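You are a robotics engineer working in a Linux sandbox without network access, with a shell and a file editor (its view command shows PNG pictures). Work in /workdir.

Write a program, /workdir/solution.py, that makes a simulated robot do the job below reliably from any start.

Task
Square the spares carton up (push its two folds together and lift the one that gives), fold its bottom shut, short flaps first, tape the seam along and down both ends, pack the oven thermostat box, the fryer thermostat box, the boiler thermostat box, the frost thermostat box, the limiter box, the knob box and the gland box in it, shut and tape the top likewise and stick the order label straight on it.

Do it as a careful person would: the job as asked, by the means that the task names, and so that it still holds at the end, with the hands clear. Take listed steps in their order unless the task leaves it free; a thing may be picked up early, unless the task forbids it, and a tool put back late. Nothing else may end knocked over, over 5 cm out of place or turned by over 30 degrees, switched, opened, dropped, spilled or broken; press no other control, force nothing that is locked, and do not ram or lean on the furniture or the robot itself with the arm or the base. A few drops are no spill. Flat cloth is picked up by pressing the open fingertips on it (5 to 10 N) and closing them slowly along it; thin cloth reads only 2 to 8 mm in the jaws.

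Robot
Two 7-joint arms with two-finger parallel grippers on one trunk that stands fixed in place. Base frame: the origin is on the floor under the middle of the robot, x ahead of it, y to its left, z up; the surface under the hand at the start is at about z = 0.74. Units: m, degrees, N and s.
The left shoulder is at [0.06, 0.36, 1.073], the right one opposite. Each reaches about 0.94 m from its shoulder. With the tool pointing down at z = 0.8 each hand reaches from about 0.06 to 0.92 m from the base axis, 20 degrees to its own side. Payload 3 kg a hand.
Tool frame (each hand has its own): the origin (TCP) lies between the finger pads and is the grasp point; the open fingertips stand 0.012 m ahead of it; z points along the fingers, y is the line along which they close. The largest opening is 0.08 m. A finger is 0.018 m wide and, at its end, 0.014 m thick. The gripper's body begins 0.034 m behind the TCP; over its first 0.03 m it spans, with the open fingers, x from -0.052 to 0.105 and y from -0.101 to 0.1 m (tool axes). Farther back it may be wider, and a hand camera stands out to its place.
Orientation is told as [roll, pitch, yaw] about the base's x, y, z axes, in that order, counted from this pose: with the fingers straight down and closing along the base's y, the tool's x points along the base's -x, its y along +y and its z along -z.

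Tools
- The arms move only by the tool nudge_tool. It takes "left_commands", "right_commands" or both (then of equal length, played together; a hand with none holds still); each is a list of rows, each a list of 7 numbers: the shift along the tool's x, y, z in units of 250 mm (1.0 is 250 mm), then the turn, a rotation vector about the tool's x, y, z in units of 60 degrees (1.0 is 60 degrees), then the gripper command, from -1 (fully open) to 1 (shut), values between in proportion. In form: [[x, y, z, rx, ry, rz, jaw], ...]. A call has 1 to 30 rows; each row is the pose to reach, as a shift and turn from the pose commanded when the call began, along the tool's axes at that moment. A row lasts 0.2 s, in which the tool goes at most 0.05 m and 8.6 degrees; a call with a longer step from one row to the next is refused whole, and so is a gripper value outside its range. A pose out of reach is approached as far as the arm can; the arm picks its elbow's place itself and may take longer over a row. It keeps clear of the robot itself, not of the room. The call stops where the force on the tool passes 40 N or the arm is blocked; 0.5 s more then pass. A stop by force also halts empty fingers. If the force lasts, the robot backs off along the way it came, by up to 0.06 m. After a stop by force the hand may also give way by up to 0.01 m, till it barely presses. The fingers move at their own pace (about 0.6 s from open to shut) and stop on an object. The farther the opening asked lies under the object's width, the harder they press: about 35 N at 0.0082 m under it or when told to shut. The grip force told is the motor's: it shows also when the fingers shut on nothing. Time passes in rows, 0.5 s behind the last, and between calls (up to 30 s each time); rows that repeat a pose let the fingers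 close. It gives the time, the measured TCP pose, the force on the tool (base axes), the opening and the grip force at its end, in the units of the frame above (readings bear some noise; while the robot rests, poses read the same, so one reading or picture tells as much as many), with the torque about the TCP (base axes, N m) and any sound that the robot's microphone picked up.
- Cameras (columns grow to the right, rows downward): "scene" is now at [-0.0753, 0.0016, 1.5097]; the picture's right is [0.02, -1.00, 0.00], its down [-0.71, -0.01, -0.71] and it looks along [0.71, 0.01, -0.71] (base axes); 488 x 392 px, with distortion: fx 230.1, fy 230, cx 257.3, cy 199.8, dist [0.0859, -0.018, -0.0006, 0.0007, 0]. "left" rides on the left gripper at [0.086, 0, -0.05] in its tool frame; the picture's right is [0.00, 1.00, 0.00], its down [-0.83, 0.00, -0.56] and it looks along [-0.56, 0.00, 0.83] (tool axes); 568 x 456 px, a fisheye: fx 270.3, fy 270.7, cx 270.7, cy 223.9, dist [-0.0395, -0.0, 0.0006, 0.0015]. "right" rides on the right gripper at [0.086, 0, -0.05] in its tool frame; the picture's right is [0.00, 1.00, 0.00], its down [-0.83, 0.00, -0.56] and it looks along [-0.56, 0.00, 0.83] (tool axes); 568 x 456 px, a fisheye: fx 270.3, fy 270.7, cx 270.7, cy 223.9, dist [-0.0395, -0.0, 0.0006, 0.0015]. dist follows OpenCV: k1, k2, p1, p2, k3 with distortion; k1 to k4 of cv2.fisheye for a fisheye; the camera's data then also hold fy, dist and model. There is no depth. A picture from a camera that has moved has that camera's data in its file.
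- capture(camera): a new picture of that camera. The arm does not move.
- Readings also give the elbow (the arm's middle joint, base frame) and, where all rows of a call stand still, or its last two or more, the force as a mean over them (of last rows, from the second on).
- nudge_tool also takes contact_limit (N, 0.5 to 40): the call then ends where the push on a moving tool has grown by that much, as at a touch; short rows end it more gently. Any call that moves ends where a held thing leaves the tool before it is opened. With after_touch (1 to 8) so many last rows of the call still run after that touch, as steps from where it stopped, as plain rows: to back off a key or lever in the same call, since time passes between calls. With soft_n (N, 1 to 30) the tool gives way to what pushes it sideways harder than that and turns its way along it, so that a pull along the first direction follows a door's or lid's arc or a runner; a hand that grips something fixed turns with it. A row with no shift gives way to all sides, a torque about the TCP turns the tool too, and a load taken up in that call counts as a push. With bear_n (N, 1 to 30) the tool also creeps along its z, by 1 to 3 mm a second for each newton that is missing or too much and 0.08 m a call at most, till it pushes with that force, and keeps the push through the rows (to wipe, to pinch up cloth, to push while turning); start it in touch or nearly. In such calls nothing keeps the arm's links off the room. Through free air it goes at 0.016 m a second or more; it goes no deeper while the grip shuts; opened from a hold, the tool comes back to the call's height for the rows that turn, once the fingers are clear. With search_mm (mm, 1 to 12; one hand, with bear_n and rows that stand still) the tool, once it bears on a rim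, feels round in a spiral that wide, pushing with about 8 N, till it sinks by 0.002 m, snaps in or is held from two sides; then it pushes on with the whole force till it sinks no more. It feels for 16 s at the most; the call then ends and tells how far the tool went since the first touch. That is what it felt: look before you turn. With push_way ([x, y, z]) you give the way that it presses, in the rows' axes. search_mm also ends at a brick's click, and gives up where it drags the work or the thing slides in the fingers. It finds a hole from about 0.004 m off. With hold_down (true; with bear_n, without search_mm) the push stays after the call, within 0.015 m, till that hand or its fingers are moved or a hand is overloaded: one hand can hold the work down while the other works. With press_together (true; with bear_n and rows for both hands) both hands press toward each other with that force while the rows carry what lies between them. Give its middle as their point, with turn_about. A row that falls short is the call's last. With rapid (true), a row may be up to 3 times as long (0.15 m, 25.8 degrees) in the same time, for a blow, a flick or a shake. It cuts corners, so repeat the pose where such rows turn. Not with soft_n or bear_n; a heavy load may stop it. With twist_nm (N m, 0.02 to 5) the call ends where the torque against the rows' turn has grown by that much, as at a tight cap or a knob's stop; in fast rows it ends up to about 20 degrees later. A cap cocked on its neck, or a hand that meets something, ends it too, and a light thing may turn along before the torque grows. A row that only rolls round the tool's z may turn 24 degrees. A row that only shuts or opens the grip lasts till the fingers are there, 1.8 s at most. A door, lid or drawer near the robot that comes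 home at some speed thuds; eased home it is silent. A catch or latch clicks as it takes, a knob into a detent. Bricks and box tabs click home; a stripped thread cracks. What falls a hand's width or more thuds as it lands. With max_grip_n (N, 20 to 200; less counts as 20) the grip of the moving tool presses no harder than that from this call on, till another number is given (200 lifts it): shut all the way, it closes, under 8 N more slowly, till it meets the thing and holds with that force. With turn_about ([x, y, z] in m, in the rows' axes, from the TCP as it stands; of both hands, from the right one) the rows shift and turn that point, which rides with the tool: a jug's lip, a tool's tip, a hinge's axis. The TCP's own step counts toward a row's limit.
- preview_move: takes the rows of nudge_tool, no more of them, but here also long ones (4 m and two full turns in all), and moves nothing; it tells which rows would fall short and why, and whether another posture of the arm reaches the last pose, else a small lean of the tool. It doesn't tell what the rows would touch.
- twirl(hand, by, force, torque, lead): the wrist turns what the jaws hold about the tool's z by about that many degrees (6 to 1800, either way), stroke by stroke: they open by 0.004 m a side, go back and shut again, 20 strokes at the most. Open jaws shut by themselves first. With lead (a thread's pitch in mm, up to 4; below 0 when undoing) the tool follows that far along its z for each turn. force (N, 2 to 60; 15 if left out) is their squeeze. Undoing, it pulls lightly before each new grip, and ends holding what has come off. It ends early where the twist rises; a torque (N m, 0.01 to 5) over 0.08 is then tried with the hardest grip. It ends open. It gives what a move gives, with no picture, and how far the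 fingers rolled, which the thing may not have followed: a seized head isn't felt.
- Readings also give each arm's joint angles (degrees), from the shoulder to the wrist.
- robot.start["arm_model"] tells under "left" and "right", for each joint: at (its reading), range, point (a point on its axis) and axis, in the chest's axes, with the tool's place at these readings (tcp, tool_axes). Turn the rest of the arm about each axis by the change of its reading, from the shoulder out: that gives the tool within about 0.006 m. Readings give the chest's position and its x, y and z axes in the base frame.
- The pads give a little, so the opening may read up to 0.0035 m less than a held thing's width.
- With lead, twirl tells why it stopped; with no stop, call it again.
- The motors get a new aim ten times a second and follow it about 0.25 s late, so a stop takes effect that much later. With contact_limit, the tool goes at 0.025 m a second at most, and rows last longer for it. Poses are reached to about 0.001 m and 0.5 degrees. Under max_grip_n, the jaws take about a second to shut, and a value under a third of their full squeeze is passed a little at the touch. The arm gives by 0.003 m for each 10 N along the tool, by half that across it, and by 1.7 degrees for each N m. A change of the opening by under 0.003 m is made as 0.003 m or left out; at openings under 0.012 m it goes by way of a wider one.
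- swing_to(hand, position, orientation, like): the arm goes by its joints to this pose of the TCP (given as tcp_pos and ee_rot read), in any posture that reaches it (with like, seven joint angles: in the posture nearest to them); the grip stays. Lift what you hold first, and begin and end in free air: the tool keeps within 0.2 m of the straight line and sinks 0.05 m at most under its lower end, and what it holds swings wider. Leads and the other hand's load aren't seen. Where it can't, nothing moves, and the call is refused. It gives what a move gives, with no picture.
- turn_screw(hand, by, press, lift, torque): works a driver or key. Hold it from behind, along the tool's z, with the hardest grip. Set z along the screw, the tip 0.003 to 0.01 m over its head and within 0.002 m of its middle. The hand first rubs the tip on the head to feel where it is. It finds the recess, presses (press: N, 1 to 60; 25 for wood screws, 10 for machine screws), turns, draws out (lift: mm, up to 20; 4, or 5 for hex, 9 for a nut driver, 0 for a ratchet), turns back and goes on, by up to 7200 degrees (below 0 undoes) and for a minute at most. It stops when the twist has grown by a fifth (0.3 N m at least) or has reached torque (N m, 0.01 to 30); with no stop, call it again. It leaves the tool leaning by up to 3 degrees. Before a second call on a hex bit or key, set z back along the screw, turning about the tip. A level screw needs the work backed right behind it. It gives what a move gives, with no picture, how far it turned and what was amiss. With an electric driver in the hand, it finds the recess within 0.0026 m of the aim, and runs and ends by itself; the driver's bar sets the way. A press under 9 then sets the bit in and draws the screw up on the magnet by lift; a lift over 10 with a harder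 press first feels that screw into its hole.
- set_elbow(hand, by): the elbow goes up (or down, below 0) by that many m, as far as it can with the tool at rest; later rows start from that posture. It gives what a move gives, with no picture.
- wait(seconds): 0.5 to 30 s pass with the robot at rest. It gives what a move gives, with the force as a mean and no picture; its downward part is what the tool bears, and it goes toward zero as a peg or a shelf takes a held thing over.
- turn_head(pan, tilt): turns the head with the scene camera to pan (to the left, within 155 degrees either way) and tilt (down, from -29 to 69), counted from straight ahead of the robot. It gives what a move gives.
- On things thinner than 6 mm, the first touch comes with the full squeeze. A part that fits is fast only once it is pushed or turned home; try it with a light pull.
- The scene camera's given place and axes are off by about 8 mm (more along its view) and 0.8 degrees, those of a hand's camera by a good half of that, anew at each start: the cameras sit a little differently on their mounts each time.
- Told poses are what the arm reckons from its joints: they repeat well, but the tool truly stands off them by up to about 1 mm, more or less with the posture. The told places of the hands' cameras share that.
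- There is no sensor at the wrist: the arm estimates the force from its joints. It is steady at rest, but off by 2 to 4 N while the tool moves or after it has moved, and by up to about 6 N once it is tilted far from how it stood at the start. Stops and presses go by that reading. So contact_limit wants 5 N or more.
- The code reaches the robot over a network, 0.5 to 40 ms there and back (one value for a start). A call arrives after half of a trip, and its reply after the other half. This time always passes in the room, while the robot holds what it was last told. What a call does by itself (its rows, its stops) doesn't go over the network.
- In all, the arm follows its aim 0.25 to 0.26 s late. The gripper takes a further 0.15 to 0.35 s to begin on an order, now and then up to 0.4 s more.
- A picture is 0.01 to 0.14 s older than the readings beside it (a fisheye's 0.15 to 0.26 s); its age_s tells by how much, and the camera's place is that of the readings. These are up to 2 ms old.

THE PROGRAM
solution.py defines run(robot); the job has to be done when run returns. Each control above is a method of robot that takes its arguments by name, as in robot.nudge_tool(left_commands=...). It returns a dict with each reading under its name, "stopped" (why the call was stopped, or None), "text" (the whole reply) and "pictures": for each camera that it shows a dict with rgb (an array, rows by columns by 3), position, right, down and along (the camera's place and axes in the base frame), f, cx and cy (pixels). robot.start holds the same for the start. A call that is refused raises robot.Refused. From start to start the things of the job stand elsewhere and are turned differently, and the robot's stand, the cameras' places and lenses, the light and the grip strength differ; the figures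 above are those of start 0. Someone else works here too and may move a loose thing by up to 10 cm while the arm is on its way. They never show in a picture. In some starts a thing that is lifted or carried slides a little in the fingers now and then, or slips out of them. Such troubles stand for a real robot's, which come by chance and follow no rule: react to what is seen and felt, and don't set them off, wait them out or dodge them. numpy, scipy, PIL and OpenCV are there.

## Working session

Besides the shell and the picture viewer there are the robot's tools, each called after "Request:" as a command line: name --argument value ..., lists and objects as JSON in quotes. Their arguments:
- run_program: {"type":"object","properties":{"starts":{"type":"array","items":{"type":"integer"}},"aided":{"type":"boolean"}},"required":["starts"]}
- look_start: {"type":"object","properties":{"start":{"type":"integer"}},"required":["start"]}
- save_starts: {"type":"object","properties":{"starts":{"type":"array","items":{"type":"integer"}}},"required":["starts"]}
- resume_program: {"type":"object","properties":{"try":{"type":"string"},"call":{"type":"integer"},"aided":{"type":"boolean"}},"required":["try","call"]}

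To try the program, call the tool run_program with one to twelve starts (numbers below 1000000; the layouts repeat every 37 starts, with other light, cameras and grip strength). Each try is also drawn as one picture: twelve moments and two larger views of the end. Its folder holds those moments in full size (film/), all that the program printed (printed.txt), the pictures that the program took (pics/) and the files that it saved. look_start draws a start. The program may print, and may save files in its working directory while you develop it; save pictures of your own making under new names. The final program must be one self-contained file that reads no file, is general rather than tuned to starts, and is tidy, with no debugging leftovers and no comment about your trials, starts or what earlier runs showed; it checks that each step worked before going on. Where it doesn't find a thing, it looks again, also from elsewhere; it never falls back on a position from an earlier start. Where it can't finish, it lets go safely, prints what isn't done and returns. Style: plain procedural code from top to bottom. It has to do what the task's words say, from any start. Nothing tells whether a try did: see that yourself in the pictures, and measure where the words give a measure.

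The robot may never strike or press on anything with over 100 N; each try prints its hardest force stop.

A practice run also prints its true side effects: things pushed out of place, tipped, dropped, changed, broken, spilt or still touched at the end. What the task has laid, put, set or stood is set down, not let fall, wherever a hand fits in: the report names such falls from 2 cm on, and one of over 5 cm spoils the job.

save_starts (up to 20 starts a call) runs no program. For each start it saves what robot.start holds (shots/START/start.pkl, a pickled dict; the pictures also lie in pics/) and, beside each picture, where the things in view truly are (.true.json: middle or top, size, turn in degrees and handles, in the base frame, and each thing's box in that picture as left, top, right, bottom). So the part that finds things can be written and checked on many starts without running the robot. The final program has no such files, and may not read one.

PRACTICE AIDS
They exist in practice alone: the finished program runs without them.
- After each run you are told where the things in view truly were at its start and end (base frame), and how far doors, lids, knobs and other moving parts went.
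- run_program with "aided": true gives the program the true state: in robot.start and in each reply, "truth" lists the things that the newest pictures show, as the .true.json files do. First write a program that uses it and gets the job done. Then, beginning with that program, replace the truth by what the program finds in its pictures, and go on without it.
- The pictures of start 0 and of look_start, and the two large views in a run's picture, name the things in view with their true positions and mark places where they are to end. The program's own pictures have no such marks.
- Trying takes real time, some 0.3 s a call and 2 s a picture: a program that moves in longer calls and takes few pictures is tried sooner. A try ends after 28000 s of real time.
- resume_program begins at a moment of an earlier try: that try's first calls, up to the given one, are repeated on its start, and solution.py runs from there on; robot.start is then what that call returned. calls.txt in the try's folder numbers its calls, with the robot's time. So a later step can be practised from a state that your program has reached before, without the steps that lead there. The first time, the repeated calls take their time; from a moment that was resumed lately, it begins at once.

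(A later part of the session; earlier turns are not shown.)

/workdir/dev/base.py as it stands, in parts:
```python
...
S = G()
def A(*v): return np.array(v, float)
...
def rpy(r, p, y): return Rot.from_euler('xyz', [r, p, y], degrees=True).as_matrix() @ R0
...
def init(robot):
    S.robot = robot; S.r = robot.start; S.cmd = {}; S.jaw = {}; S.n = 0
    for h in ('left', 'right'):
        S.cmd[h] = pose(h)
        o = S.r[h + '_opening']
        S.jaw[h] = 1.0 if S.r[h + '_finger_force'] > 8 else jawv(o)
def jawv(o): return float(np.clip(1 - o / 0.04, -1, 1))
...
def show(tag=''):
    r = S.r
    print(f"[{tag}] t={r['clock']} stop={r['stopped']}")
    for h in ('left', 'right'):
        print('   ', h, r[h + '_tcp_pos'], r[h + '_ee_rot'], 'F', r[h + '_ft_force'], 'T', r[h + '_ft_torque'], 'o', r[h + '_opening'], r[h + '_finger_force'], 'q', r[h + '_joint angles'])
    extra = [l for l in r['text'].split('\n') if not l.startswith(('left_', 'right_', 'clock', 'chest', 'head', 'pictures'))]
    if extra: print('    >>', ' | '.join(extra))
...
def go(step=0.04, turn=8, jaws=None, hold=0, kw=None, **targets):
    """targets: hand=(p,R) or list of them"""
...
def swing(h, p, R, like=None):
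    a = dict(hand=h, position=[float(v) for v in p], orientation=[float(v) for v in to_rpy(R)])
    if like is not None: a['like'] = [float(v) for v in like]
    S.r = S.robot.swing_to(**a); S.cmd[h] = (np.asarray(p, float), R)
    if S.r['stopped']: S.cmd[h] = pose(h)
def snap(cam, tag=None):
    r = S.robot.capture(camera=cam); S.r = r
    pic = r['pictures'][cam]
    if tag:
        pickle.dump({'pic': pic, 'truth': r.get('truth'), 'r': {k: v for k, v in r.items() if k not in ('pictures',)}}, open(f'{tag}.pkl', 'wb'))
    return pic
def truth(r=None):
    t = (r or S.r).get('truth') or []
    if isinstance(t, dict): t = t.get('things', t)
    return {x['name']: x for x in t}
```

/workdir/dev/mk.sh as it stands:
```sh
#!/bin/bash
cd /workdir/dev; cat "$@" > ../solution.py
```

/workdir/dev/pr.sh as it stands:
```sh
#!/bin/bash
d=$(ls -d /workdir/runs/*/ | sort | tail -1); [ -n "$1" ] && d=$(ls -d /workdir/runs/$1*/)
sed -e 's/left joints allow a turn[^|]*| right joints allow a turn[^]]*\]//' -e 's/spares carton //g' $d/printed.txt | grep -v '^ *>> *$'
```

View /workdir/view/a.png

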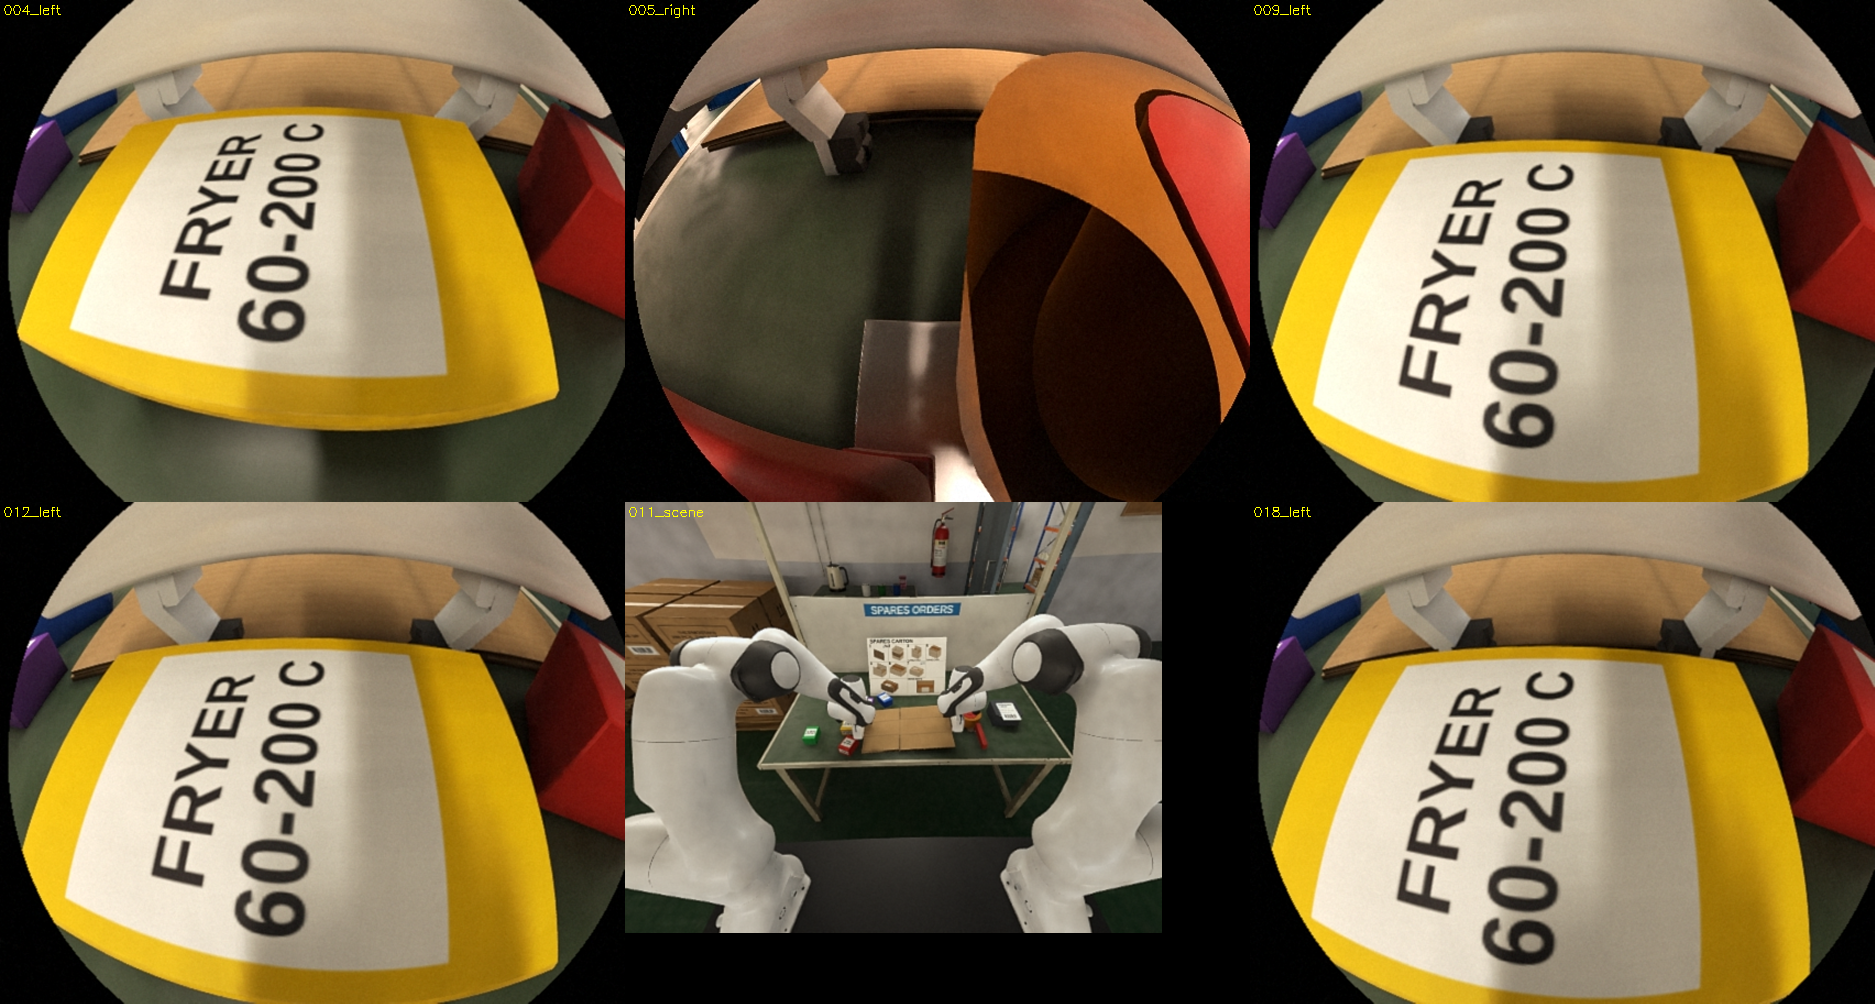

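```bash
cd /workdir/dev && cat >> base.py <<'EOF'
def brief(tag=''):
    r = S.r; T = truth(); out = []
    short = lambda n: ''.join(w[0] for w in n[14:].split())
    for n, t in sorted(T.items()):
        if n.startswith('spares carton') and 'now' in t: out.append(f"{short(n)}={t['now']}")
        elif n in ('spares carton', 'red tape gun'): out.append(f"{n.split()[-1]}={t['centre']} y{t['yaw']} t{t['tilt']}")
        elif n == 'spares carton inside': out.append(f"in={t['top']} y{t['yaw']}")
    f = lambda v: '[' + ' '.join(f'{x:.4f}' for x in v) + ']'
    g = lambda v: '[' + ' '.join(f'{x:.1f}' for x in v) + ']'
    snd = [l for l in r['text'].split('\n') if not l.startswith(('left', 'right', 'clock', 'chest', 'head', 'pictures', 'taken'))]
    print(f"{tag} t={r['clock']} {'STOP ' + str(r['stopped']) if r['stopped'] else ''} L{f(r['left_tcp_pos'])} F{g(r['left_ft_force'])} o{r['left_opening']} R{f(r['right_tcp_pos'])} F{g(r['right_ft_force'])} o{r['right_opening']}", ' | '.join(snd))
    if out: print('      ', ' '.join(out))
EOF
cat > e3.py <<'EOF'

def run(robot):
    init(robot)
    RL = rpy(0, 0, -90); RR = rpy(0, 0, 90)
    go(left=(A(0.635, 0.208, 0.86), RL), right=(A(0.635, -0.24, 0.86), RR), jaws={'left': jawv(0.06), 'right': jawv(0.06)})
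    go(left=(A(0.635, 0.208, 0.7535), RL), right=(A(0.635, -0.24, 0.7535), RR), step=0.02); brief('down')
    snap('left')
    for k in range(14):
        go(left=(A(0.635, 0.2 - 0.002 * k, 0.7535), RL), right=(A(0.635, -0.232 + 0.002 * k, 0.7535), RR), step=0.004, hold=2); brief(f'k{k}')
        if S.r['stopped']: break
    snap('left'); snap('scene')
EOF
./mk.sh base.py e3.py
```

```text
(no output)
```

Request:
run_program --starts '[5]' --aided true

```text
start 5: the program ran to its end; ended at 17 s after 16 calls; force stops 1, the hardest at 44 N; side effects: sp carton is still touched; sp carton right is still touched; sp carton left is still touched; picture: runs/006_start5/film.png
truly, at the start (base frame, m): spares carton middle [0.635, 0.07, 0.742], turned -90.0 degrees; oven thermostat box middle [0.53, 0.245, 0.76], turned -113.0 degrees; spares carton inside top [0.59, 0.07, 0.828], turned -90.0 degrees; fryer thermostat box middle [0.645, 0.265, 0.76], turned -93.0 degrees; boiler thermostat box middle [0.841, 0.105, 0.76], turned 126.0 degrees; frost thermostat box middle [0.593, 0.42, 0.76], turned 90.0 degrees; limiter box middle [0.909, 0.337, 0.758], turned 97.0 degrees; knob box middle [0.897, 0.27, 0.761], turned -177.0 degrees; gland box middle [0.822, 0.192, 0.755], turned 82.0 degrees; order label middle [0.675, -0.485, 0.815], turned -90.0 degrees; spares carton back bottom flap middle [0.541, -0.1, 0.752], turned to 0.0 degrees (shut 90.0, open 0.0); spares carton back wall middle [0.635, -0.1, 0.752], turned to 178.0 degrees (shut 90.0, open 0.0); spares carton front bottom flap middle [0.541, 0.07, 0.742], turned to 0.0 degrees (shut 90.0, open 0.0); spares carton back top flap middle [0.729, -0.1, 0.752], turned to 0.0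 degrees (shut 90.0, open 0.0); red tape gun middle [0.654, -0.325, 0.769], turned 0.0 degrees; spares carton left bottom flap middle [0.545, 0.105, 0.749], turned to 0.0 degrees (shut 90.0, open 0.0)
truly, at the end (base frame, m): spares carton middle [0.636, 0.068, 0.742], turned -90.0 degrees; oven thermostat box middle [0.53, 0.245, 0.76], turned -113.0 degrees; spares carton inside top [0.592, 0.068, 0.828], turned -90.0 degrees; fryer thermostat box middle [0.645, 0.265, 0.76], turned -93.0 degrees; boiler thermostat box middle [0.841, 0.105, 0.76], turned 126.0 degrees; frost thermostat box middle [0.593, 0.42, 0.76], turned 90.0 degrees; gland box middle [0.822, 0.192, 0.755], turned 82.0 degrees; order label middle [0.675, -0.485, 0.815], turned -90.0 degrees; spares carton left wall middle [0.636, 0.104, 0.749], turned to 2.0 degrees (shut 90.0, open 0.0); spares carton right wall middle [0.636, -0.137, 0.745], turned to 2.0 degrees (shut 90.0, open 0.0); red tape gun middle [0.654, -0.325, 0.769], turned 0.0 degrees; spares carton back wall middle [0.636, -0.101, 0.752], turned to 178.0 degrees (shut 90.0, open 0.0); spares carton left top flap middle [0.726, 0.104, 0.749], turned to 0.0 degrees (shut 90.0, open 0.0); spares carton left bottom flap middle [0.546, 0.104, 0.749], turned to 0.0 degrees (shut 90.0, open 0.0); spares carton right bottom flap middle [0.546, -0.137, 0.745], turned to -0.0 degrees (shut 90.0, open 0.0); spares carton back top flap middle [0.73, -0.101, 0.752], turned to 0.0 degrees (shut 90.0, open 0.0)
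truly, parts that move: spares carton back bottom flap turns from 90 (shut) to 0 (open) degrees: 0 at the start, 0 to 0 on the way, 0 at the end; spares carton back wall turns from 90 (shut) to 0 (open) degrees: 178 at the start, 178 to 178 on the way, 178 at the end; spares carton front bottom flap turns from 90 (shut) to 0 (open) degrees: 0 at the start, 0 to 0 on the way, 0 at the end; spares carton back top flap turns from 90 (shut) to 0 (open) degrees: 0 at the start, 0 to 0 on the way, 0 at the end; spares carton left bottom flap turns from 90 (shut) to 0 (open) degrees: 0 at the start, 0 to 0 on the way, 0 at the end; spares carton left wall turns from 90 (shut) to 0 (open) degrees: 2 at the start, 2 to 2 on the way, 2 at the end; spares carton left top flap turns from 90 (shut) to 0 (open) degrees: 0 at the start, 0 to 0 on the way, 0 at the end; spares carton front top flap turns from 90 (shut) to 0 (open) degrees: 0 at the start, 0 to 0 on the way, 0 at the end
.828] y-90.0 lbf=0.0 ltf=0.0 lw=2.0
k2 t=8.5  L[0.6354 0.1980 0.7540] F[-2.4 3.6 -0.7] o0.0599 R[0.6350 -0.2299 0.7536] F[-0.3 -3.7 0.4] o0.0599 
       gun=[0.654, -0.325, 0.769] y0.0 t0 bbf=0.0 btf=0.0 bw=178.0 in=[0.591, 0.069, 0.828] y-90.0 lbf=0.0 ltf=0.0 lw=2.0
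k3 t=9.6  L[0.6356 0.1979 0.7540] F[-2.8 8.0 0.3] o0.0599 R[0.6358 -0.2300 0.7536] F[-0.4 -8.2 0.4] o0.0599 
       gun=[0.654, -0.325, 0.769] y0.0 t0 bbf=0.0 btf=0.0 bw=178.0 in=[0.591, 0.069, 0.828] y-90.0 lbf=0.0 ltf=0.0 lw=2.0
k4 t=10.7  L[0.6354 0.1978 0.7540] F[-1.9 11.6 0.4] o0.0599 R[0.6356 -0.2300 0.7536] F[-0.4 -12.0 0.7] o0.0599 
       gun=[0.654, -0.325, 0.769] y0.0 t0 bbf=0.0 btf=0.0 bw=178.0 in=[0.591, 0.069, 0.829] y-90.0 lbf=0.0 ltf=0.0 lw=2.0
k5 t=11.9  L[0.6357 0.1977 0.7540] F[-2.7 13.6 0.7] o0.0599 R[0.6356 -0.2300 0.7536] F[-0.9 -15.6 1.1] o0.0599 
       gun=[0.654, -0.325, 0.769] y0.0 t0 bbf=0.0 btf=0.0 bw=178.0 in=[0.591, 0.069, 0.829] y-90.0 lbf=0.0 ltf=0.0 lw=2.0
k6 t=13.0  L[0.6358 0.1977 0.7541] F[-1.7 19.2 1.6] o0.0599 R[0.6359 -0.2299 0.7536] F[-0.3 -19.6 1.7] o0.0599 
       gun=[0.654, -0.325, 0.769] y0.0 t0 bbf=0.0 btf=0.0 bw=178.0 in=[0.591, 0.069, 0.828] y-90.0 lbf=0.0 ltf=0.0 lw=2.0
k7 t=14.1  L[0.6363 0.1976 0.7539] F[-2.8 21.4 1.9] o0.0599 R[0.6366 -0.2299 0.7536] F[-1.4 -23.4 1.3] o0.0603 
       gun=[0.654, -0.325, 0.769] y0.0 t0 bbf=0.0 btf=0.0 bw=178.0 in=[0.592, 0.069, 0.829] y-90.0 lbf=0.0 ltf=0.0 lw=2.0
k8 t=15.2  L[0.6361 0.1976 0.7539] F[-3.4 25.2 5.4] o0.0599 R[0.6364 -0.2298 0.7536] F[-1.4 -27.3 4.2] o0.0603 
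       gun=[0.654, -0.325, 0.769] y0.0 t0 bbf=0.0 btf=0.0 bw=178.0 in=[0.591, 0.069, 0.828] y-90.0 lbf=0.0 ltf=0.0 lw=2.0
k9 t=16.4  L[0.6365 0.1975 0.7539] F[-2.1 28.1 3.7] o0.0599 R[0.6363 -0.2298 0.7536] F[-1.5 -30.8 5.2] o0.0603 
       gun=[0.654, -0.325, 0.769] y0.0 t0 bbf=0.0 btf=0.0 bw=178.0 in=[0.592, 0.069, 0.828] y-90.0 lbf=0.0 ltf=0.0 lw=2.0
k10 t=17.4 STOP stopped in row 3 (right hand): the force on the tool passed its limit at 44 N (the readings are from after the stop); the commanded pose is now the measured one L[0.6364 0.1974 0.7540] F[-2.0 -0.5 0.6] o0.0599 R[0.6369 -0.2303 0.7540] F[0.2 -1.5 0.0] o0.0599 stops so far: 1, the hardest at 44 N | stopped in row 3 (right hand): the force on the tool passed its limit at 44 N (the readings are from after the stop); the commanded pose is now the measured one
       gun=[0.654, -0.325, 0.769] y0.0 t0 bbf=0.0 btf=0.0 bw=178.0 in=[0.592, 0.068, 0.828] y-90.0 lbf=0.0 ltf=0.0 lw=2.0
```

```bash
cd /workdir/dev && cat > e4.py <<'EOF'

def run(robot):
    init(robot)
    RL = rpy(0, 0, -90); RR = rpy(0, 0, 90)
    go(left=(A(0.635, 0.208, 0.86), RL), right=(A(0.635, -0.24, 0.86), RR), jaws={'left': jawv(0.06), 'right': jawv(0.06)})
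    go(left=(A(0.635, 0.208, 0.753), RL), right=(A(0.635, -0.24, 0.753), RR), step=0.02); brief('down')
    snap('left')
    go(left=(A(0.635, 0.19, 0.753), RL), right=(A(0.635, -0.222, 0.753), RR), step=0.004, hold=2); brief('push')
    for th in (5, 8, 12, 16, 20, 25, 30, 35, 40):
        c, s = np.cos(np.radians(th)), np.sin(np.radians(th))
        go(left=(A(0.635, 0.19, 0.753), RL), right=(A(0.635, -0.052 - 0.17 * c, 0.753 + 0.17 * s - 0.006), RR), step=0.004, hold=1); brief(f'th{th}')
        if S.r['stopped']: break
    snap('left'); snap('scene')
EOF
./mk.sh base.py e4.py
```

```text
(no output)
```

Request:
run_program --starts '[5]' --aided true

```text
start 5: the program ran to its end; ended at 18 s after 14 calls; force stops 1, the hardest at 42 N; side effects: sp carton right is still touched; sp carton left is still touched; picture: runs/007_start5/film.png
truly, at the start (base frame, m): spares carton middle [0.635, 0.07, 0.742], turned -90.0 degrees; oven thermostat box middle [0.53, 0.245, 0.76], turned -113.0 degrees; spares carton inside top [0.59, 0.07, 0.828], turned -90.0 degrees; fryer thermostat box middle [0.645, 0.265, 0.76], turned -93.0 degrees; boiler thermostat box middle [0.841, 0.105, 0.76], turned 126.0 degrees; frost thermostat box middle [0.593, 0.42, 0.76], turned 90.0 degrees; limiter box middle [0.909, 0.337, 0.758], turned 97.0 degrees; knob box middle [0.897, 0.27, 0.761], turned -177.0 degrees; gland box middle [0.822, 0.192, 0.755], turned 82.0 degrees; order label middle [0.675, -0.485, 0.815], turned -90.0 degrees; spares carton back bottom flap middle [0.541, -0.1, 0.752], turned to 0.0 degrees (shut 90.0, open 0.0); spares carton back wall middle [0.635, -0.1, 0.752], turned to 178.0 degrees (shut 90.0, open 0.0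); spares carton front bottom flap middle [0.541, 0.07, 0.742], turned to 0.0 degrees (shut 90.0, open 0.0); spares carton back top flap middle [0.729, -0.1, 0.752], turned to 0.0 degrees (shut 90.0, open 0.0); red tape gun middle [0.654, -0.325, 0.769], turned 0.0 degrees; spares carton left bottom flap middle [0.545, 0.105, 0.749], turned to 0.0 degrees (shut 90.0, open 0.0)
truly, at the end (base frame, m): oven thermostat box middle [0.53, 0.245, 0.76], turned -113.0 degrees; spares carton inside top [0.591, 0.098, 0.85], turned -90.0 degrees; fryer thermostat box middle [0.645, 0.265, 0.76], turned -93.0 degrees; boiler thermostat box middle [0.841, 0.105, 0.76], turned 126.0 degrees; frost thermostat box middle [0.593, 0.42, 0.76], turned 90.0 degrees; gland box middle [0.822, 0.192, 0.755], turned 82.0 degrees; order label middle [0.675, -0.485, 0.815], turned -90.0 degrees; spares carton left wall middle [0.636, 0.117, 0.765], turned to 2.1 degrees (shut 90.0, open 0.0); spares carton right wall middle [0.636, -0.119, 0.808], turned to 2.1 degrees (shut 90.0, open 0.0); spares carton left top flap middle [0.726, 0.117, 0.765], turned to 0.0 degrees (shut 90.0, open 0.0); spares carton left bottom flap middle [0.546, 0.117, 0.765], turned to 0.0 degrees (shut 90.0, open 0.0); spares carton back wall middle [0.636, -0.083, 0.808], turned to 177.9 degrees (shut 90.0, open 0.0); spares carton right top flap middle [0.726, -0.119, 0.808], turned to -0.0 degrees (shut 90.0, open 0.0); spares carton right bottom flap middle [0.546, -0.119, 0.808], turned to -0.0 degrees (shut 90.0, open 0.0); red tape gun middle [0.654, -0.325, 0.769], turned 0.0 degrees; spares carton front top flap middle [0.73, 0.081, 0.765], turned to 0.1 degrees (shut 90.0, open 0.0)
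truly, parts that move: spares carton back bottom flap turns from 90 (shut) to 0 (open) degrees: 0 at the start, 0 to 0 on the way, 0 at the end; spares carton back wall turns from 90 (shut) to 0 (open) degrees: 178 at the start, 177.9 to 178 on the way, 177.9 at the end; spares carton front bottom flap turns from 90 (shut) to 0 (open) degrees: 0 at the start, 0 to 0 on the way, 0 at the end; spares carton back top flap turns from 90 (shut) to 0 (open) degrees: 0 at the start, 0 to 0 on the way, 0 at the end; spares carton left bottom flap turns from 90 (shut) to 0 (open) degrees: 0 at the start, 0 to 0 on the way, 0 at the end; spares carton left wall turns from 90 (shut) to 0 (open) degrees: 2 at the start, 2 to 2.1 on the way, 2.1 at the end; spares carton left top flap turns from 90 (shut) to 0 (open) degrees: 0 at the start, 0 to 0 on the way, 0 at the end; spares carton front top flap turns from 90 (shut) to 0 (open) degrees: 0 at the start, 0 to 0.1 on the way, 0.1 at the end
 lbf=0.0 ltf=0.0 lw=2.0
push t=6.8  L[0.6356 0.1977 0.7529] F[-2.8 15.2 1.6] o0.0599 R[0.6357 -0.2298 0.7533] F[-0.8 -17.2 4.3] o0.0599 
       gun=[0.654, -0.325, 0.769] y0.0 t0 btf=0.0 bw=178.0 ftf=0.0 in=[0.591, 0.069, 0.829] y-90.0 lbf=0.0 ltf=0.0 lw=2.0
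th5 t=8.2  L[0.6357 0.1979 0.7529] F[-2.9 15.9 2.1] o0.0599 R[0.6353 -0.2294 0.7604] F[0.4 -17.3 -0.9] o0.0599 
       gun=[0.654, -0.325, 0.769] y0.0 t0 btf=0.0 bw=178.0 ftf=0.1 in=[0.591, 0.071, 0.831] y-90.0 lbf=0.0 ltf=0.0 lw=2.0
th8 t=9.5  L[0.6355 0.1987 0.7524] F[-2.3 16.9 1.2] o0.0599 R[0.6350 -0.2283 0.7697] F[1.1 -15.9 0.6] o0.0599 
       gun=[0.654, -0.325, 0.769] y0.0 t0 btf=0.0 bw=178.0 ftf=0.1 in=[0.59, 0.073, 0.833] y-90.0 lbf=0.0 ltf=0.0 lw=2.0
th12 t=10.8  L[0.6355 0.1991 0.7524] F[-2.4 17.6 1.0] o0.0599 R[0.6351 -0.2268 0.7814] F[1.7 -19.4 -0.3] o0.0599 
       gun=[0.654, -0.325, 0.769] y0.0 t0 btf=0.0 bw=178.0 ftf=0.1 in=[0.591, 0.077, 0.837] y-90.0 lbf=0.0 ltf=0.0 lw=2.0
th16 t=12.1  L[0.6356 0.1996 0.7526] F[-2.4 18.9 1.4] o0.0599 R[0.6360 -0.2251 0.7937] F[0.1 -22.2 -0.4] o0.0599 
       gun=[0.654, -0.325, 0.769] y0.0 t0 bw=178.0 fbf=0.0 ftf=0.1 in=[0.591, 0.08, 0.84] y-90.0 lbf=0.0 ltf=0.0 lw=2.0
th20 t=13.5  L[0.6360 0.2008 0.7522] F[-1.8 19.7 1.5] o0.0599 R[0.6362 -0.2227 0.8046] F[-0.1 -23.6 2.5] o0.0599 
       gun=[0.654, -0.325, 0.769] y0.0 t0 bw=178.0 fbf=0.0 ftf=0.1 in=[0.591, 0.084, 0.843] y-90.0 lbf=0.0 ltf=0.0 lw=2.0
th25 t=15.0  L[0.6359 0.2017 0.7524] F[-2.2 22.3 1.1] o0.0599 R[0.6363 -0.2191 0.8187] F[0.4 -28.3 3.7] o0.0599 
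       gun=[0.654, -0.325, 0.769] y0.0 t0 bw=178.0 fbf=0.0 ftf=0.1 in=[0.591, 0.089, 0.847] y-90.0 lbf=0.0 ltf=0.0 lw=2.0
th30 t=16.5  L[0.6363 0.2041 0.7525] F[-2.7 26.6 2.1] o0.0599 R[0.6368 -0.2143 0.8334] F[-0.1 -31.3 4.1] o0.0599 
       gun=[0.654, -0.325, 0.769] y0.0 t0 bw=178.0 fbf=0.0 ftf=0.1 in=[0.591, 0.095, 0.851] y-90.0 lbf=0.0 ltf=0.0 lw=2.1
th35 t=17.8 STOP stopped in row 4 (right hand): the force on the tool passed its limit at 42 N (the readings are from after the stop); the commanded pose is now the measured one L[0.6366 0.2086 0.7527] F[-2.5 1.3 -1.1] o0.0599 R[0.6367 -0.2110 0.8363] F[0.2 -3.1 -0.5] o0.0599 stops so far: 1, the hardest at 42 N | stopped in row 4 (right hand): the force on the tool passed its limit at 42 N (the readings are from after the stop); the commanded pose is now the measured one
       gun=[0.654, -0.325, 0.769] y0.0 t0 bw=177.9 fbf=0.0 ftf=0.1 in=[0.591, 0.098, 0.85] y-90.0 lbf=0.0 ltf=0.0 lw=2.1
```

```bash
/workdir/dev/pr.sh | cut -c1-200
```

```text
down t=4.9  L[0.6353 0.2083 0.7534] F[-0.9 -1.9 0.5] o0.0599 R[0.6350 -0.2402 0.7532] F[-0.2 -0.2 2.9] o0.0596 
       gun=[0.654, -0.325, 0.769] y0.0 t0 carton=[0.635, 0.07, 0.742] y-90.0 t0 bw=178.0 ftf=0.0 in=[0.59, 0.07, 0.828] y-90.0 lbf=0.0 ltf=0.0 lw=2.0
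push t=6.8  L[0.6356 0.1977 0.7529] F[-2.8 15.2 1.6] o0.0599 R[0.6357 -0.2298 0.7533] F[-0.8 -17.2 4.3] o0.0599 
       gun=[0.654, -0.325, 0.769] y0.0 t0 btf=0.0 bw=178.0 ftf=0.0 in=[0.591, 0.069, 0.829] y-90.0 lbf=0.0 ltf=0.0 lw=2.0
th5 t=8.2  L[0.6357 0.1979 0.7529] F[-2.9 15.9 2.1] o0.0599 R[0.6353 -0.2294 0.7604] F[0.4 -17.3 -0.9] o0.0599 
       gun=[0.654, -0.325, 0.769] y0.0 t0 btf=0.0 bw=178.0 ftf=0.1 in=[0.591, 0.071, 0.831] y-90.0 lbf=0.0 ltf=0.0 lw=2.0
th8 t=9.5  L[0.6355 0.1987 0.7524] F[-2.3 16.9 1.2] o0.0599 R[0.6350 -0.2283 0.7697] F[1.1 -15.9 0.6] o0.0599 
       gun=[0.654, -0.325, 0.769] y0.0 t0 btf=0.0 bw=178.0 ftf=0.1 in=[0.59, 0.073, 0.833] y-90.0 lbf=0.0 ltf=0.0 lw=2.0
th12 t=10.8  L[0.6355 0.1991 0.7524] F[-2.4 17.6 1.0] o0.0599 R[0.6351 -0.2268 0.7814] F[1.7 -19.4 -0.3] o0.0599 
       gun=[0.654, -0.325, 0.769] y0.0 t0 btf=0.0 bw=178.0 ftf=0.1 in=[0.591, 0.077, 0.837] y-90.0 lbf=0.0 ltf=0.0 lw=2.0
th16 t=12.1  L[0.6356 0.1996 0.7526] F[-2.4 18.9 1.4] o0.0599 R[0.6360 -0.2251 0.7937] F[0.1 -22.2 -0.4] o0.0599 
       gun=[0.654, -0.325, 0.769] y0.0 t0 bw=178.0 fbf=0.0 ftf=0.1 in=[0.591, 0.08, 0.84] y-90.0 lbf=0.0 ltf=0.0 lw=2.0
th20 t=13.5  L[0.6360 0.2008 0.7522] F[-1.8 19.7 1.5] o0.0599 R[0.6362 -0.2227 0.8046] F[-0.1 -23.6 2.5] o0.0599 
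       gun=[0.654, -0.325, 0.769] y0.0 t0 bw=178.0 fbf=0.0 ftf=0.1 in=[0.591, 0.084, 0.843] y-90.0 lbf=0.0 ltf=0.0 lw=2.0
th25 t=15.0  L[0.6359 0.2017 0.7524] F[-2.2 22.3 1.1] o0.0599 R[0.6363 -0.2191 0.8187] F[0.4 -28.3 3.7] o0.0599 
       gun=[0.654, -0.325, 0.769] y0.0 t0 bw=178.0 fbf=0.0 ftf=0.1 in=[0.591, 0.089, 0.847] y-90.0 lbf=0.0 ltf=0.0 lw=2.0
th30 t=16.5  L[0.6363 0.2041 0.7525] F[-2.7 26.6 2.1] o0.0599 R[0.6368 -0.2143 0.8334] F[-0.1 -31.3 4.1] o0.0599 
       gun=[0.654, -0.325, 0.769] y0.0 t0 bw=178.0 fbf=0.0 ftf=0.1 in=[0.591, 0.095, 0.851] y-90.0 lbf=0.0 ltf=0.0 lw=2.1
th35 t=17.8 STOP stopped in row 4 (right hand): the force on the tool passed its limit at 42 N (the readings are from after the stop); the commanded pose is now the measured one L[0.6366 0.2086 0.7527
       gun=[0.654, -0.325, 0.769] y0.0 t0 bw=177.9 fbf=0.0 ftf=0.1 in=[0.591, 0.098, 0.85] y-90.0 lbf=0.0 ltf=0.0 lw=2.1
```

```bash
cd /workdir/dev && cat > cam.py <<'EOF'

def cam_axes(pic): return np.column_stack([pic['right'], pic['down'], pic['along']])
def project(pic, P):
    P = np.asarray(P, float); q = (P.reshape(-1, 3) - pic['position']) @ cam_axes(pic); k = pic['dist']
    if pic['model'] == 'fisheye':
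        r = np.hypot(q[:, 0], q[:, 1]) + 1e-12; t = np.arctan2(r, q[:, 2]); t2 = t * t
        s = t * (1 + t2 * (k[0] + t2 * (k[1] + t2 * (k[2] + t2 * k[3])))) / r; x, y = q[:, 0] * s, q[:, 1] * s
    else:
        z = np.maximum(q[:, 2], 1e-3); a, b = q[:, 0] / z, q[:, 1] / z; r2 = np.minimum(a * a + b * b, 4.0)
        s = 1 + r2 * (k[0] + r2 * (k[1] + r2 * k[4]))
        x = a * s + 2 * k[2] * a * b + k[3] * (r2 + 2 * a * a); y = b * s + k[2] * (r2 + 2 * b * b) + 2 * k[3] * a * b
    return np.column_stack([pic['f'] * x + pic['cx'], pic['fy'] * y + pic['cy']]).reshape(P.shape[:-1] + (2,))
def rays(pic, uv):
    uv = np.asarray(uv, float).reshape(-1, 2); K = np.array([[pic['f'], 0, pic['cx']], [0, pic['fy'], pic['cy']], [0, 0, 1]]); k = np.asarray(pic['dist'], float)
    if pic['model'] == 'fisheye':
        x, y = (uv[:, 0] - pic['cx']) / pic['f'], (uv[:, 1] - pic['cy']) / pic['fy']; td = np.hypot(x, y) + 1e-12; t = td.copy()
        for _ in range(8): t = td / (1 + t * t * (k[0] + t * t * (k[1] + t * t * (k[2] + t * t * k[3]))))
        d = np.column_stack([np.sin(t) * x / td, np.sin(t) * y / td, np.cos(t)])
    else:
        n = cv2.undistortPoints(uv.reshape(-1, 1, 2), K, k).reshape(-1, 2); d = np.column_stack([n, np.ones(len(n))]); d /= np.linalg.norm(d, axis=1)[:, None]
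    return d @ cam_axes(pic).T
def on_plane(pic, uv, z):
    d = rays(pic, uv); return pic['position'] + d * ((z - pic['position'][2]) / d[:, 2])[:, None]
def ortho(pic, origin, ex, ey, w, h, res):
    """picture of the plane through origin; columns along ex, rows along ey"""
    i, j = np.meshgrid(np.arange(w), np.arange(h))
    P = np.asarray(origin) + res * (i[..., None] * np.asarray(ex) + j[..., None] * np.asarray(ey))
    uv = project(pic, P).astype(np.float32)
    return cv2.remap(pic['rgb'], uv[..., 0], uv[..., 1], cv2.INTER_LINEAR)
EOF
cat > off.py <<'EOF'
exec(open('/workdir/dev/base.py').read()); exec(open('/workdir/dev/cam.py').read())
import json,glob
def load(path):
    d=json.load(open(path[:-4]+'.json')); d={k:(np.array(v) if isinstance(v,list) else v) for k,v in d.items()}
    d['rgb']=cv2.imread(path)[...,::-1].copy(); return d
def save(name,rgb): cv2.imwrite('/workdir/view/'+name+'.png',np.ascontiguousarray(rgb[...,::-1]))
def topview(pic,x0,x1,y0,y1,z,res=0.0004,grid=0.02):
    im=ortho(pic,(x1,y1,z),(0,-1,0),(-1,0,0),int((y1-y0)/res),int((x1-x0)/res),res).copy()
    if grid:
        for x in np.arange(np.ceil(x0/grid)*grid,x1,grid):
            r=int(round((x1-x)/res)); im[r:r+1,::4]=(0,255,255); cv2.putText(im,f'{x:.2f}',(0,r),0,0.35,(255,255,0),1)
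        for y in np.arange(np.ceil(y0/grid)*grid,y1,grid):
            c=int(round((y1-y)/res)); im[::4,c:c+1]=(0,255,255); cv2.putText(im,f'{y:.2f}',(c-15,10),0,0.35,(255,255,0),1)
    return im
def triang(obs):
    Am=np.zeros((3,3));b=np.zeros(3)
    for pic,uv in obs:
        d=rays(pic,uv)[0]; M=np.eye(3)-np.outer(d,d); Am+=M; b+=M@pic['position']
    p=np.linalg.solve(Am,b); return p,[np.round(project(pic,p)-uv,1) for pic,uv in obs]
EOF
python3 -c "
exec(open('off.py').read())
P=[load(f'/workdir/runs/004_start5/pics/{n:03d}_right.png') for n in (8,11,14,16)]
save('a',np.hstack([topview(p,0.48,0.84,-0.41,-0.23,0.792) for p in P]))
"
```

```text
(no output)
```

View /workdir/view/a.png

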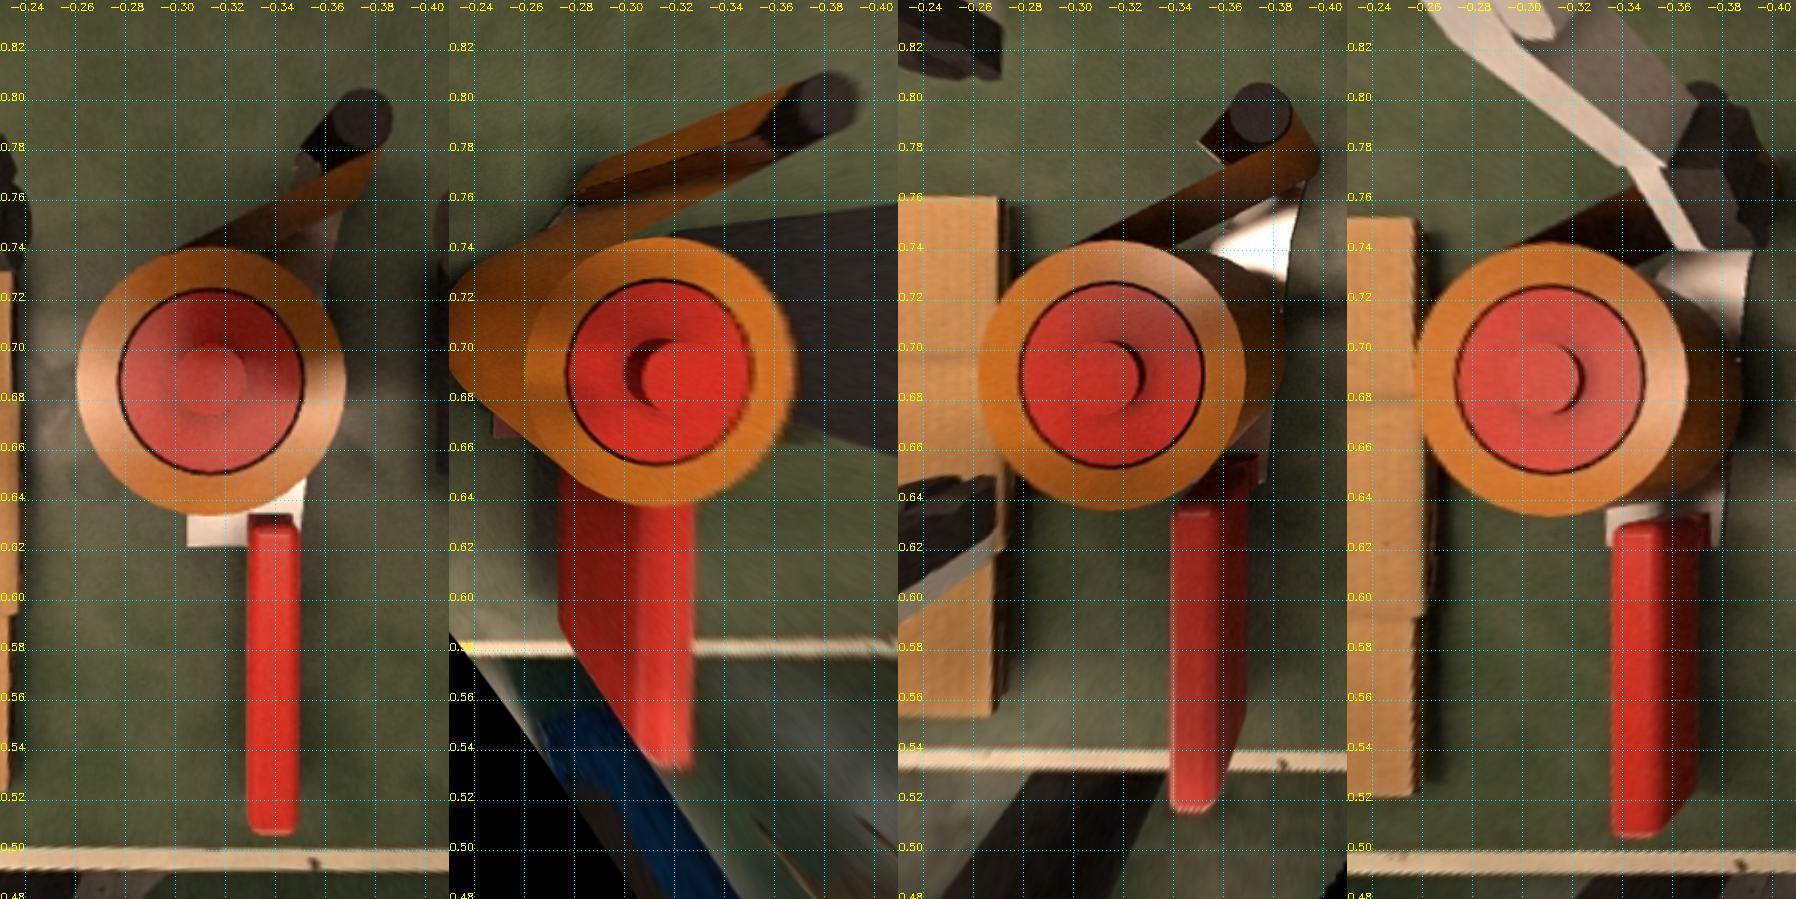

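```bash
cd /workdir/dev && cat > e5.py <<'EOF'

def edge_pose(e, inward, lean):
    """pose whose leading fingertip edge is at e; camera on the inward side"""
    a = np.radians(lean); i = A(*inward); z = i * np.sin(a) + A(0, 0, -np.cos(a)); x = i * np.cos(a) + A(0, 0, np.sin(a))
    R = np.column_stack([x, np.cross(z, x), z])
    return e - R @ A(0.009, 0, 0.012), R
def run(robot):
    init(robot)
    L = lambda y, z, a=11: edge_pose(A(0.635, y, z), (0, -1, 0), a)
    Rr = lambda y, z, a=11: edge_pose(A(0.635, y, z), (0, 1, 0), a)
    go(left=L(0.2, 0.86), right=Rr(-0.23, 0.86), jaws={'left': jawv(0.06), 'right': jawv(0.06)}); show('above')
    go(left=L(0.198, 0.744), right=Rr(-0.228, 0.75), step=0.02, hold=2); brief('down')
    snap('left'); snap('right')
    for k in (0, 4, 7, 10, 13):
        go(left=L(0.19 - k / 1000, 0.744), right=Rr(-0.22 + k / 1000, 0.75), step=0.004, hold=2); brief(f'push{k}')
        if S.r['stopped']: break
    snap('left'); snap('right')
    for th in (5, 8, 12, 16, 20):
        c, s = np.cos(np.radians(th)), np.sin(np.radians(th))
        go(left=L(0.18, 0.744), right=Rr(-0.04 - 0.17 * c, 0.744 + 0.17 * s), step=0.004, hold=1); brief(f'th{th}')
        if S.r['stopped']: break
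    snap('left'); snap('right'); snap('scene')
EOF
./mk.sh base.py e5.py
```

```text
(no output)
```

Request:
run_program --starts '[5]' --aided true

```text
start 5: the program ran to its end; ended at 18 s after 19 calls; force stops 0; side effects: sp carton right is still touched; sp carton back is still touched; sp carton left is still touched; picture: runs/008_start5/film.png
truly, at the start (base frame, m): spares carton middle [0.635, 0.07, 0.742], turned -90.0 degrees; oven thermostat box middle [0.53, 0.245, 0.76], turned -113.0 degrees; spares carton inside top [0.59, 0.07, 0.828], turned -90.0 degrees; fryer thermostat box middle [0.645, 0.265, 0.76], turned -93.0 degrees; boiler thermostat box middle [0.841, 0.105, 0.76], turned 126.0 degrees; frost thermostat box middle [0.593, 0.42, 0.76], turned 90.0 degrees; limiter box middle [0.909, 0.337, 0.758], turned 97.0 degrees; knob box middle [0.897, 0.27, 0.761], turned -177.0 degrees; gland box middle [0.822, 0.192, 0.755], turned 82.0 degrees; order label middle [0.675, -0.485, 0.815], turned -90.0 degrees; spares carton back bottom flap middle [0.541, -0.1, 0.752], turned to 0.0 degrees (shut 90.0, open 0.0); spares carton back wall middle [0.635, -0.1, 0.752], turned to 178.0 degrees (shut 90.0, open 0.0); spares carton front bottom flap middle [0.541, 0.07, 0.742], turned to 0.0 degrees (shut 90.0, open 0.0); spares carton back top flap middle [0.729, -0.1, 0.752], turned to 0.0 degrees (shut 90.0, open 0.0); red tape gun middle [0.654, -0.325, 0.769], turned 0.0 degrees; spares carton left bottom flap middle [0.545, 0.105, 0.749], turned to 0.0 degrees (shut 90.0, open 0.0)
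truly, at the end (base frame, m): oven thermostat box middle [0.53, 0.245, 0.76], turned -113.0 degrees; spares carton inside top [0.592, 0.07, 0.828], turned -90.0 degrees; fryer thermostat box middle [0.645, 0.265, 0.76], turned -93.0 degrees; boiler thermostat box middle [0.841, 0.105, 0.76], turned 126.0 degrees; frost thermostat box middle [0.593, 0.42, 0.76], turned 90.0 degrees; knob box middle [0.897, 0.27, 0.761], turned -177.0 degrees; gland box middle [0.822, 0.192, 0.755], turned 82.0 degrees; order label middle [0.675, -0.485, 0.815], turned -90.0 degrees; spares carton left wall middle [0.636, 0.111, 0.775], turned to 20.3 degrees (shut 90.0, open 0.0); red tape gun middle [0.654, -0.325, 0.769], turned -1.0 degrees; spares carton left top flap middle [0.726, 0.111, 0.775], turned to 0.0 degrees (shut 90.0, open 0.0); spares carton left bottom flap middle [0.546, 0.111, 0.775], turned to 0.0 degrees (shut 90.0, open 0.0); spares carton back wall middle [0.636, -0.089, 0.805], turned to 159.7 degrees (shut 90.0, open 0.0); spares carton right bottom flap middle [0.546, -0.13, 0.771], turned to -0.0 degrees (shut 90.0, open 0.0); spares carton back bottom flap middle [0.542, -0.089, 0.805], turned to 0.0 degrees (shut 90.0, open 0.0); spares carton back top flap middle [0.73, -0.089, 0.805], turned to 0.0 degrees (shut 90.0, open 0.0)
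truly, parts that move: spares carton back bottom flap turns from 90 (shut) to 0 (open) degrees: 0 at the start, 0 to 0 on the way, 0 at the end; spares carton back wall turns from 90 (shut) to 0 (open) degrees: 178 at the start, 159.7 to 178 on the way, 159.7 at the end; spares carton front bottom flap turns from 90 (shut) to 0 (open) degrees: 0 at the start, 0 to 0 on the way, 0 at the end; spares carton back top flap turns from 90 (shut) to 0 (open) degrees: 0 at the start, 0 to 0 on the way, 0 at the end; spares carton left bottom flap turns from 90 (shut) to 0 (open) degrees: 0 at the start, 0 to 0 on the way, 0 at the end; spares carton left wall turns from 90 (shut) to 0 (open) degrees: 2 at the start, 2 to 20.3 on the way, 20.3 at the end; spares carton left top flap turns from 90 (shut) to 0 (open) degrees: 0 at the start, 0 to 0 on the way, 0 at the end; spares carton front top flap turns from 90 (shut) to 0 (open) degrees: 0 at the start, 0 to 0 on the way, 0 at the end
un=[0.654, -0.326, 0.769] y-1.0 t0 carton=[0.635, 0.07, 0.742] y-90.0 t0 bw=178.0 ftf=0.0 in=[0.59, 0.07, 0.828] y-90.0 lbf=0.0 ltf=0.0 lw=2.0
push0 t=6.6  L[0.6354 0.2015 0.7541] F[-1.9 0.5 0.1] o0.0599 R[0.6347 -0.2310 0.7600] F[0.1 -1.4 2.7] o0.0599 
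       gun=[0.654, -0.324, 0.77] y-1.0 t4 bbf=0.0 bw=178.0 fbf=0.0 in=[0.59, 0.07, 0.828] y-90.0 lbf=0.0 ltf=0.0 lw=2.0
push4 t=7.7  L[0.6355 0.2006 0.7543] F[-2.4 6.0 1.3] o0.0599 R[0.6349 -0.2306 0.7606] F[-0.8 -7.6 1.9] o0.0599 
       gun=[0.654, -0.325, 0.769] y-1.0 t0 bbf=0.0 bw=178.0 fbf=0.0 in=[0.591, 0.07, 0.828] y-90.0 lbf=0.0 ltf=0.0 lw=2.0
push7 t=8.8  L[0.6360 0.2006 0.7543] F[-2.6 11.3 1.4] o0.0599 R[0.6353 -0.2304 0.7604] F[-1.4 -13.4 2.6] o0.0599 
       gun=[0.654, -0.325, 0.769] y-1.0 t0 btf=0.0 bw=178.0 fbf=0.0 in=[0.591, 0.07, 0.828] y-90.0 lbf=0.0 ltf=0.0 lw=2.0
push10 t=9.9  L[0.6358 0.2007 0.7544] F[-2.1 16.9 1.4] o0.0599 R[0.6356 -0.2298 0.7602] F[-0.4 -18.8 2.7] o0.0599 
       gun=[0.654, -0.325, 0.769] y-1.0 t0 btf=0.0 bw=178.0 fbf=0.0 in=[0.591, 0.07, 0.828] y-90.0 lbf=0.0 ltf=0.0 lw=2.0
push13 t=11.1  L[0.6370 0.2006 0.7547] F[-2.4 22.0 1.9] o0.0599 R[0.6358 -0.2294 0.7602] F[-0.2 -24.7 1.0] o0.0599 
       gun=[0.654, -0.325, 0.769] y-1.0 t0 btf=0.0 bw=178.0 fbf=0.0 in=[0.592, 0.071, 0.828] y-90.0 lbf=0.0 ltf=0.0 lw=2.0
th5 t=12.4  L[0.6362 0.2009 0.7544] F[-3.2 17.3 1.2] o0.0599 R[0.6356 -0.2291 0.7684] F[0.4 -18.7 -0.6] o0.0599 
       gun=[0.654, -0.325, 0.769] y-1.0 t0 btf=0.0 bw=175.2 fbf=0.0 in=[0.591, 0.071, 0.828] y-90.0 lbf=0.0 ltf=0.0 lw=4.8
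th8 t=13.8  L[0.6363 0.2009 0.7544] F[-2.9 17.2 1.1] o0.0599 R[0.6360 -0.2282 0.7773] F[-0.5 -19.0 0.8] o0.0599 
       gun=[0.654, -0.325, 0.769] y-1.0 t0 bbf=0.0 btf=0.0 bw=172.4 in=[0.591, 0.07, 0.828] y-90.0 lbf=0.0 ltf=0.0 lw=7.6
th12 t=15.1  L[0.6364 0.2010 0.7544] F[-2.5 17.2 0.5] o0.0599 R[0.6354 -0.2261 0.7897] F[0.3 -18.0 1.4] o0.0599 
       gun=[0.654, -0.325, 0.769] y-1.0 t0 bbf=0.0 bw=168.2 fbf=0.0 in=[0.592, 0.07, 0.828] y-90.0 lbf=0.0 ltf=0.0 lw=11.8
th16 t=16.4  L[0.6364 0.2011 0.7544] F[-2.6 17.3 0.8] o0.0599 R[0.6364 -0.2233 0.8011] F[-0.1 -18.5 1.7] o0.0599 
       gun=[0.654, -0.325, 0.769] y-1.0 t0 bbf=0.0 btf=0.0 bw=164.2 in=[0.592, 0.07, 0.828] y-90.0 lbf=0.0 ltf=0.0 lw=15.8
th20 t=17.8  L[0.6364 0.2012 0.7544] F[-2.5 17.6 0.8] o0.0599 R[0.6363 -0.2192 0.8138] F[0.1 -17.9 4.2] o0.0599 
       gun=[0.654, -0.325, 0.769] y-1.0 t0 bbf=0.0 btf=0.0 bw=159.7 in=[0.592, 0.07, 0.828] y-90.0 lbf=0.0 ltf=0.0 lw=20.3
```

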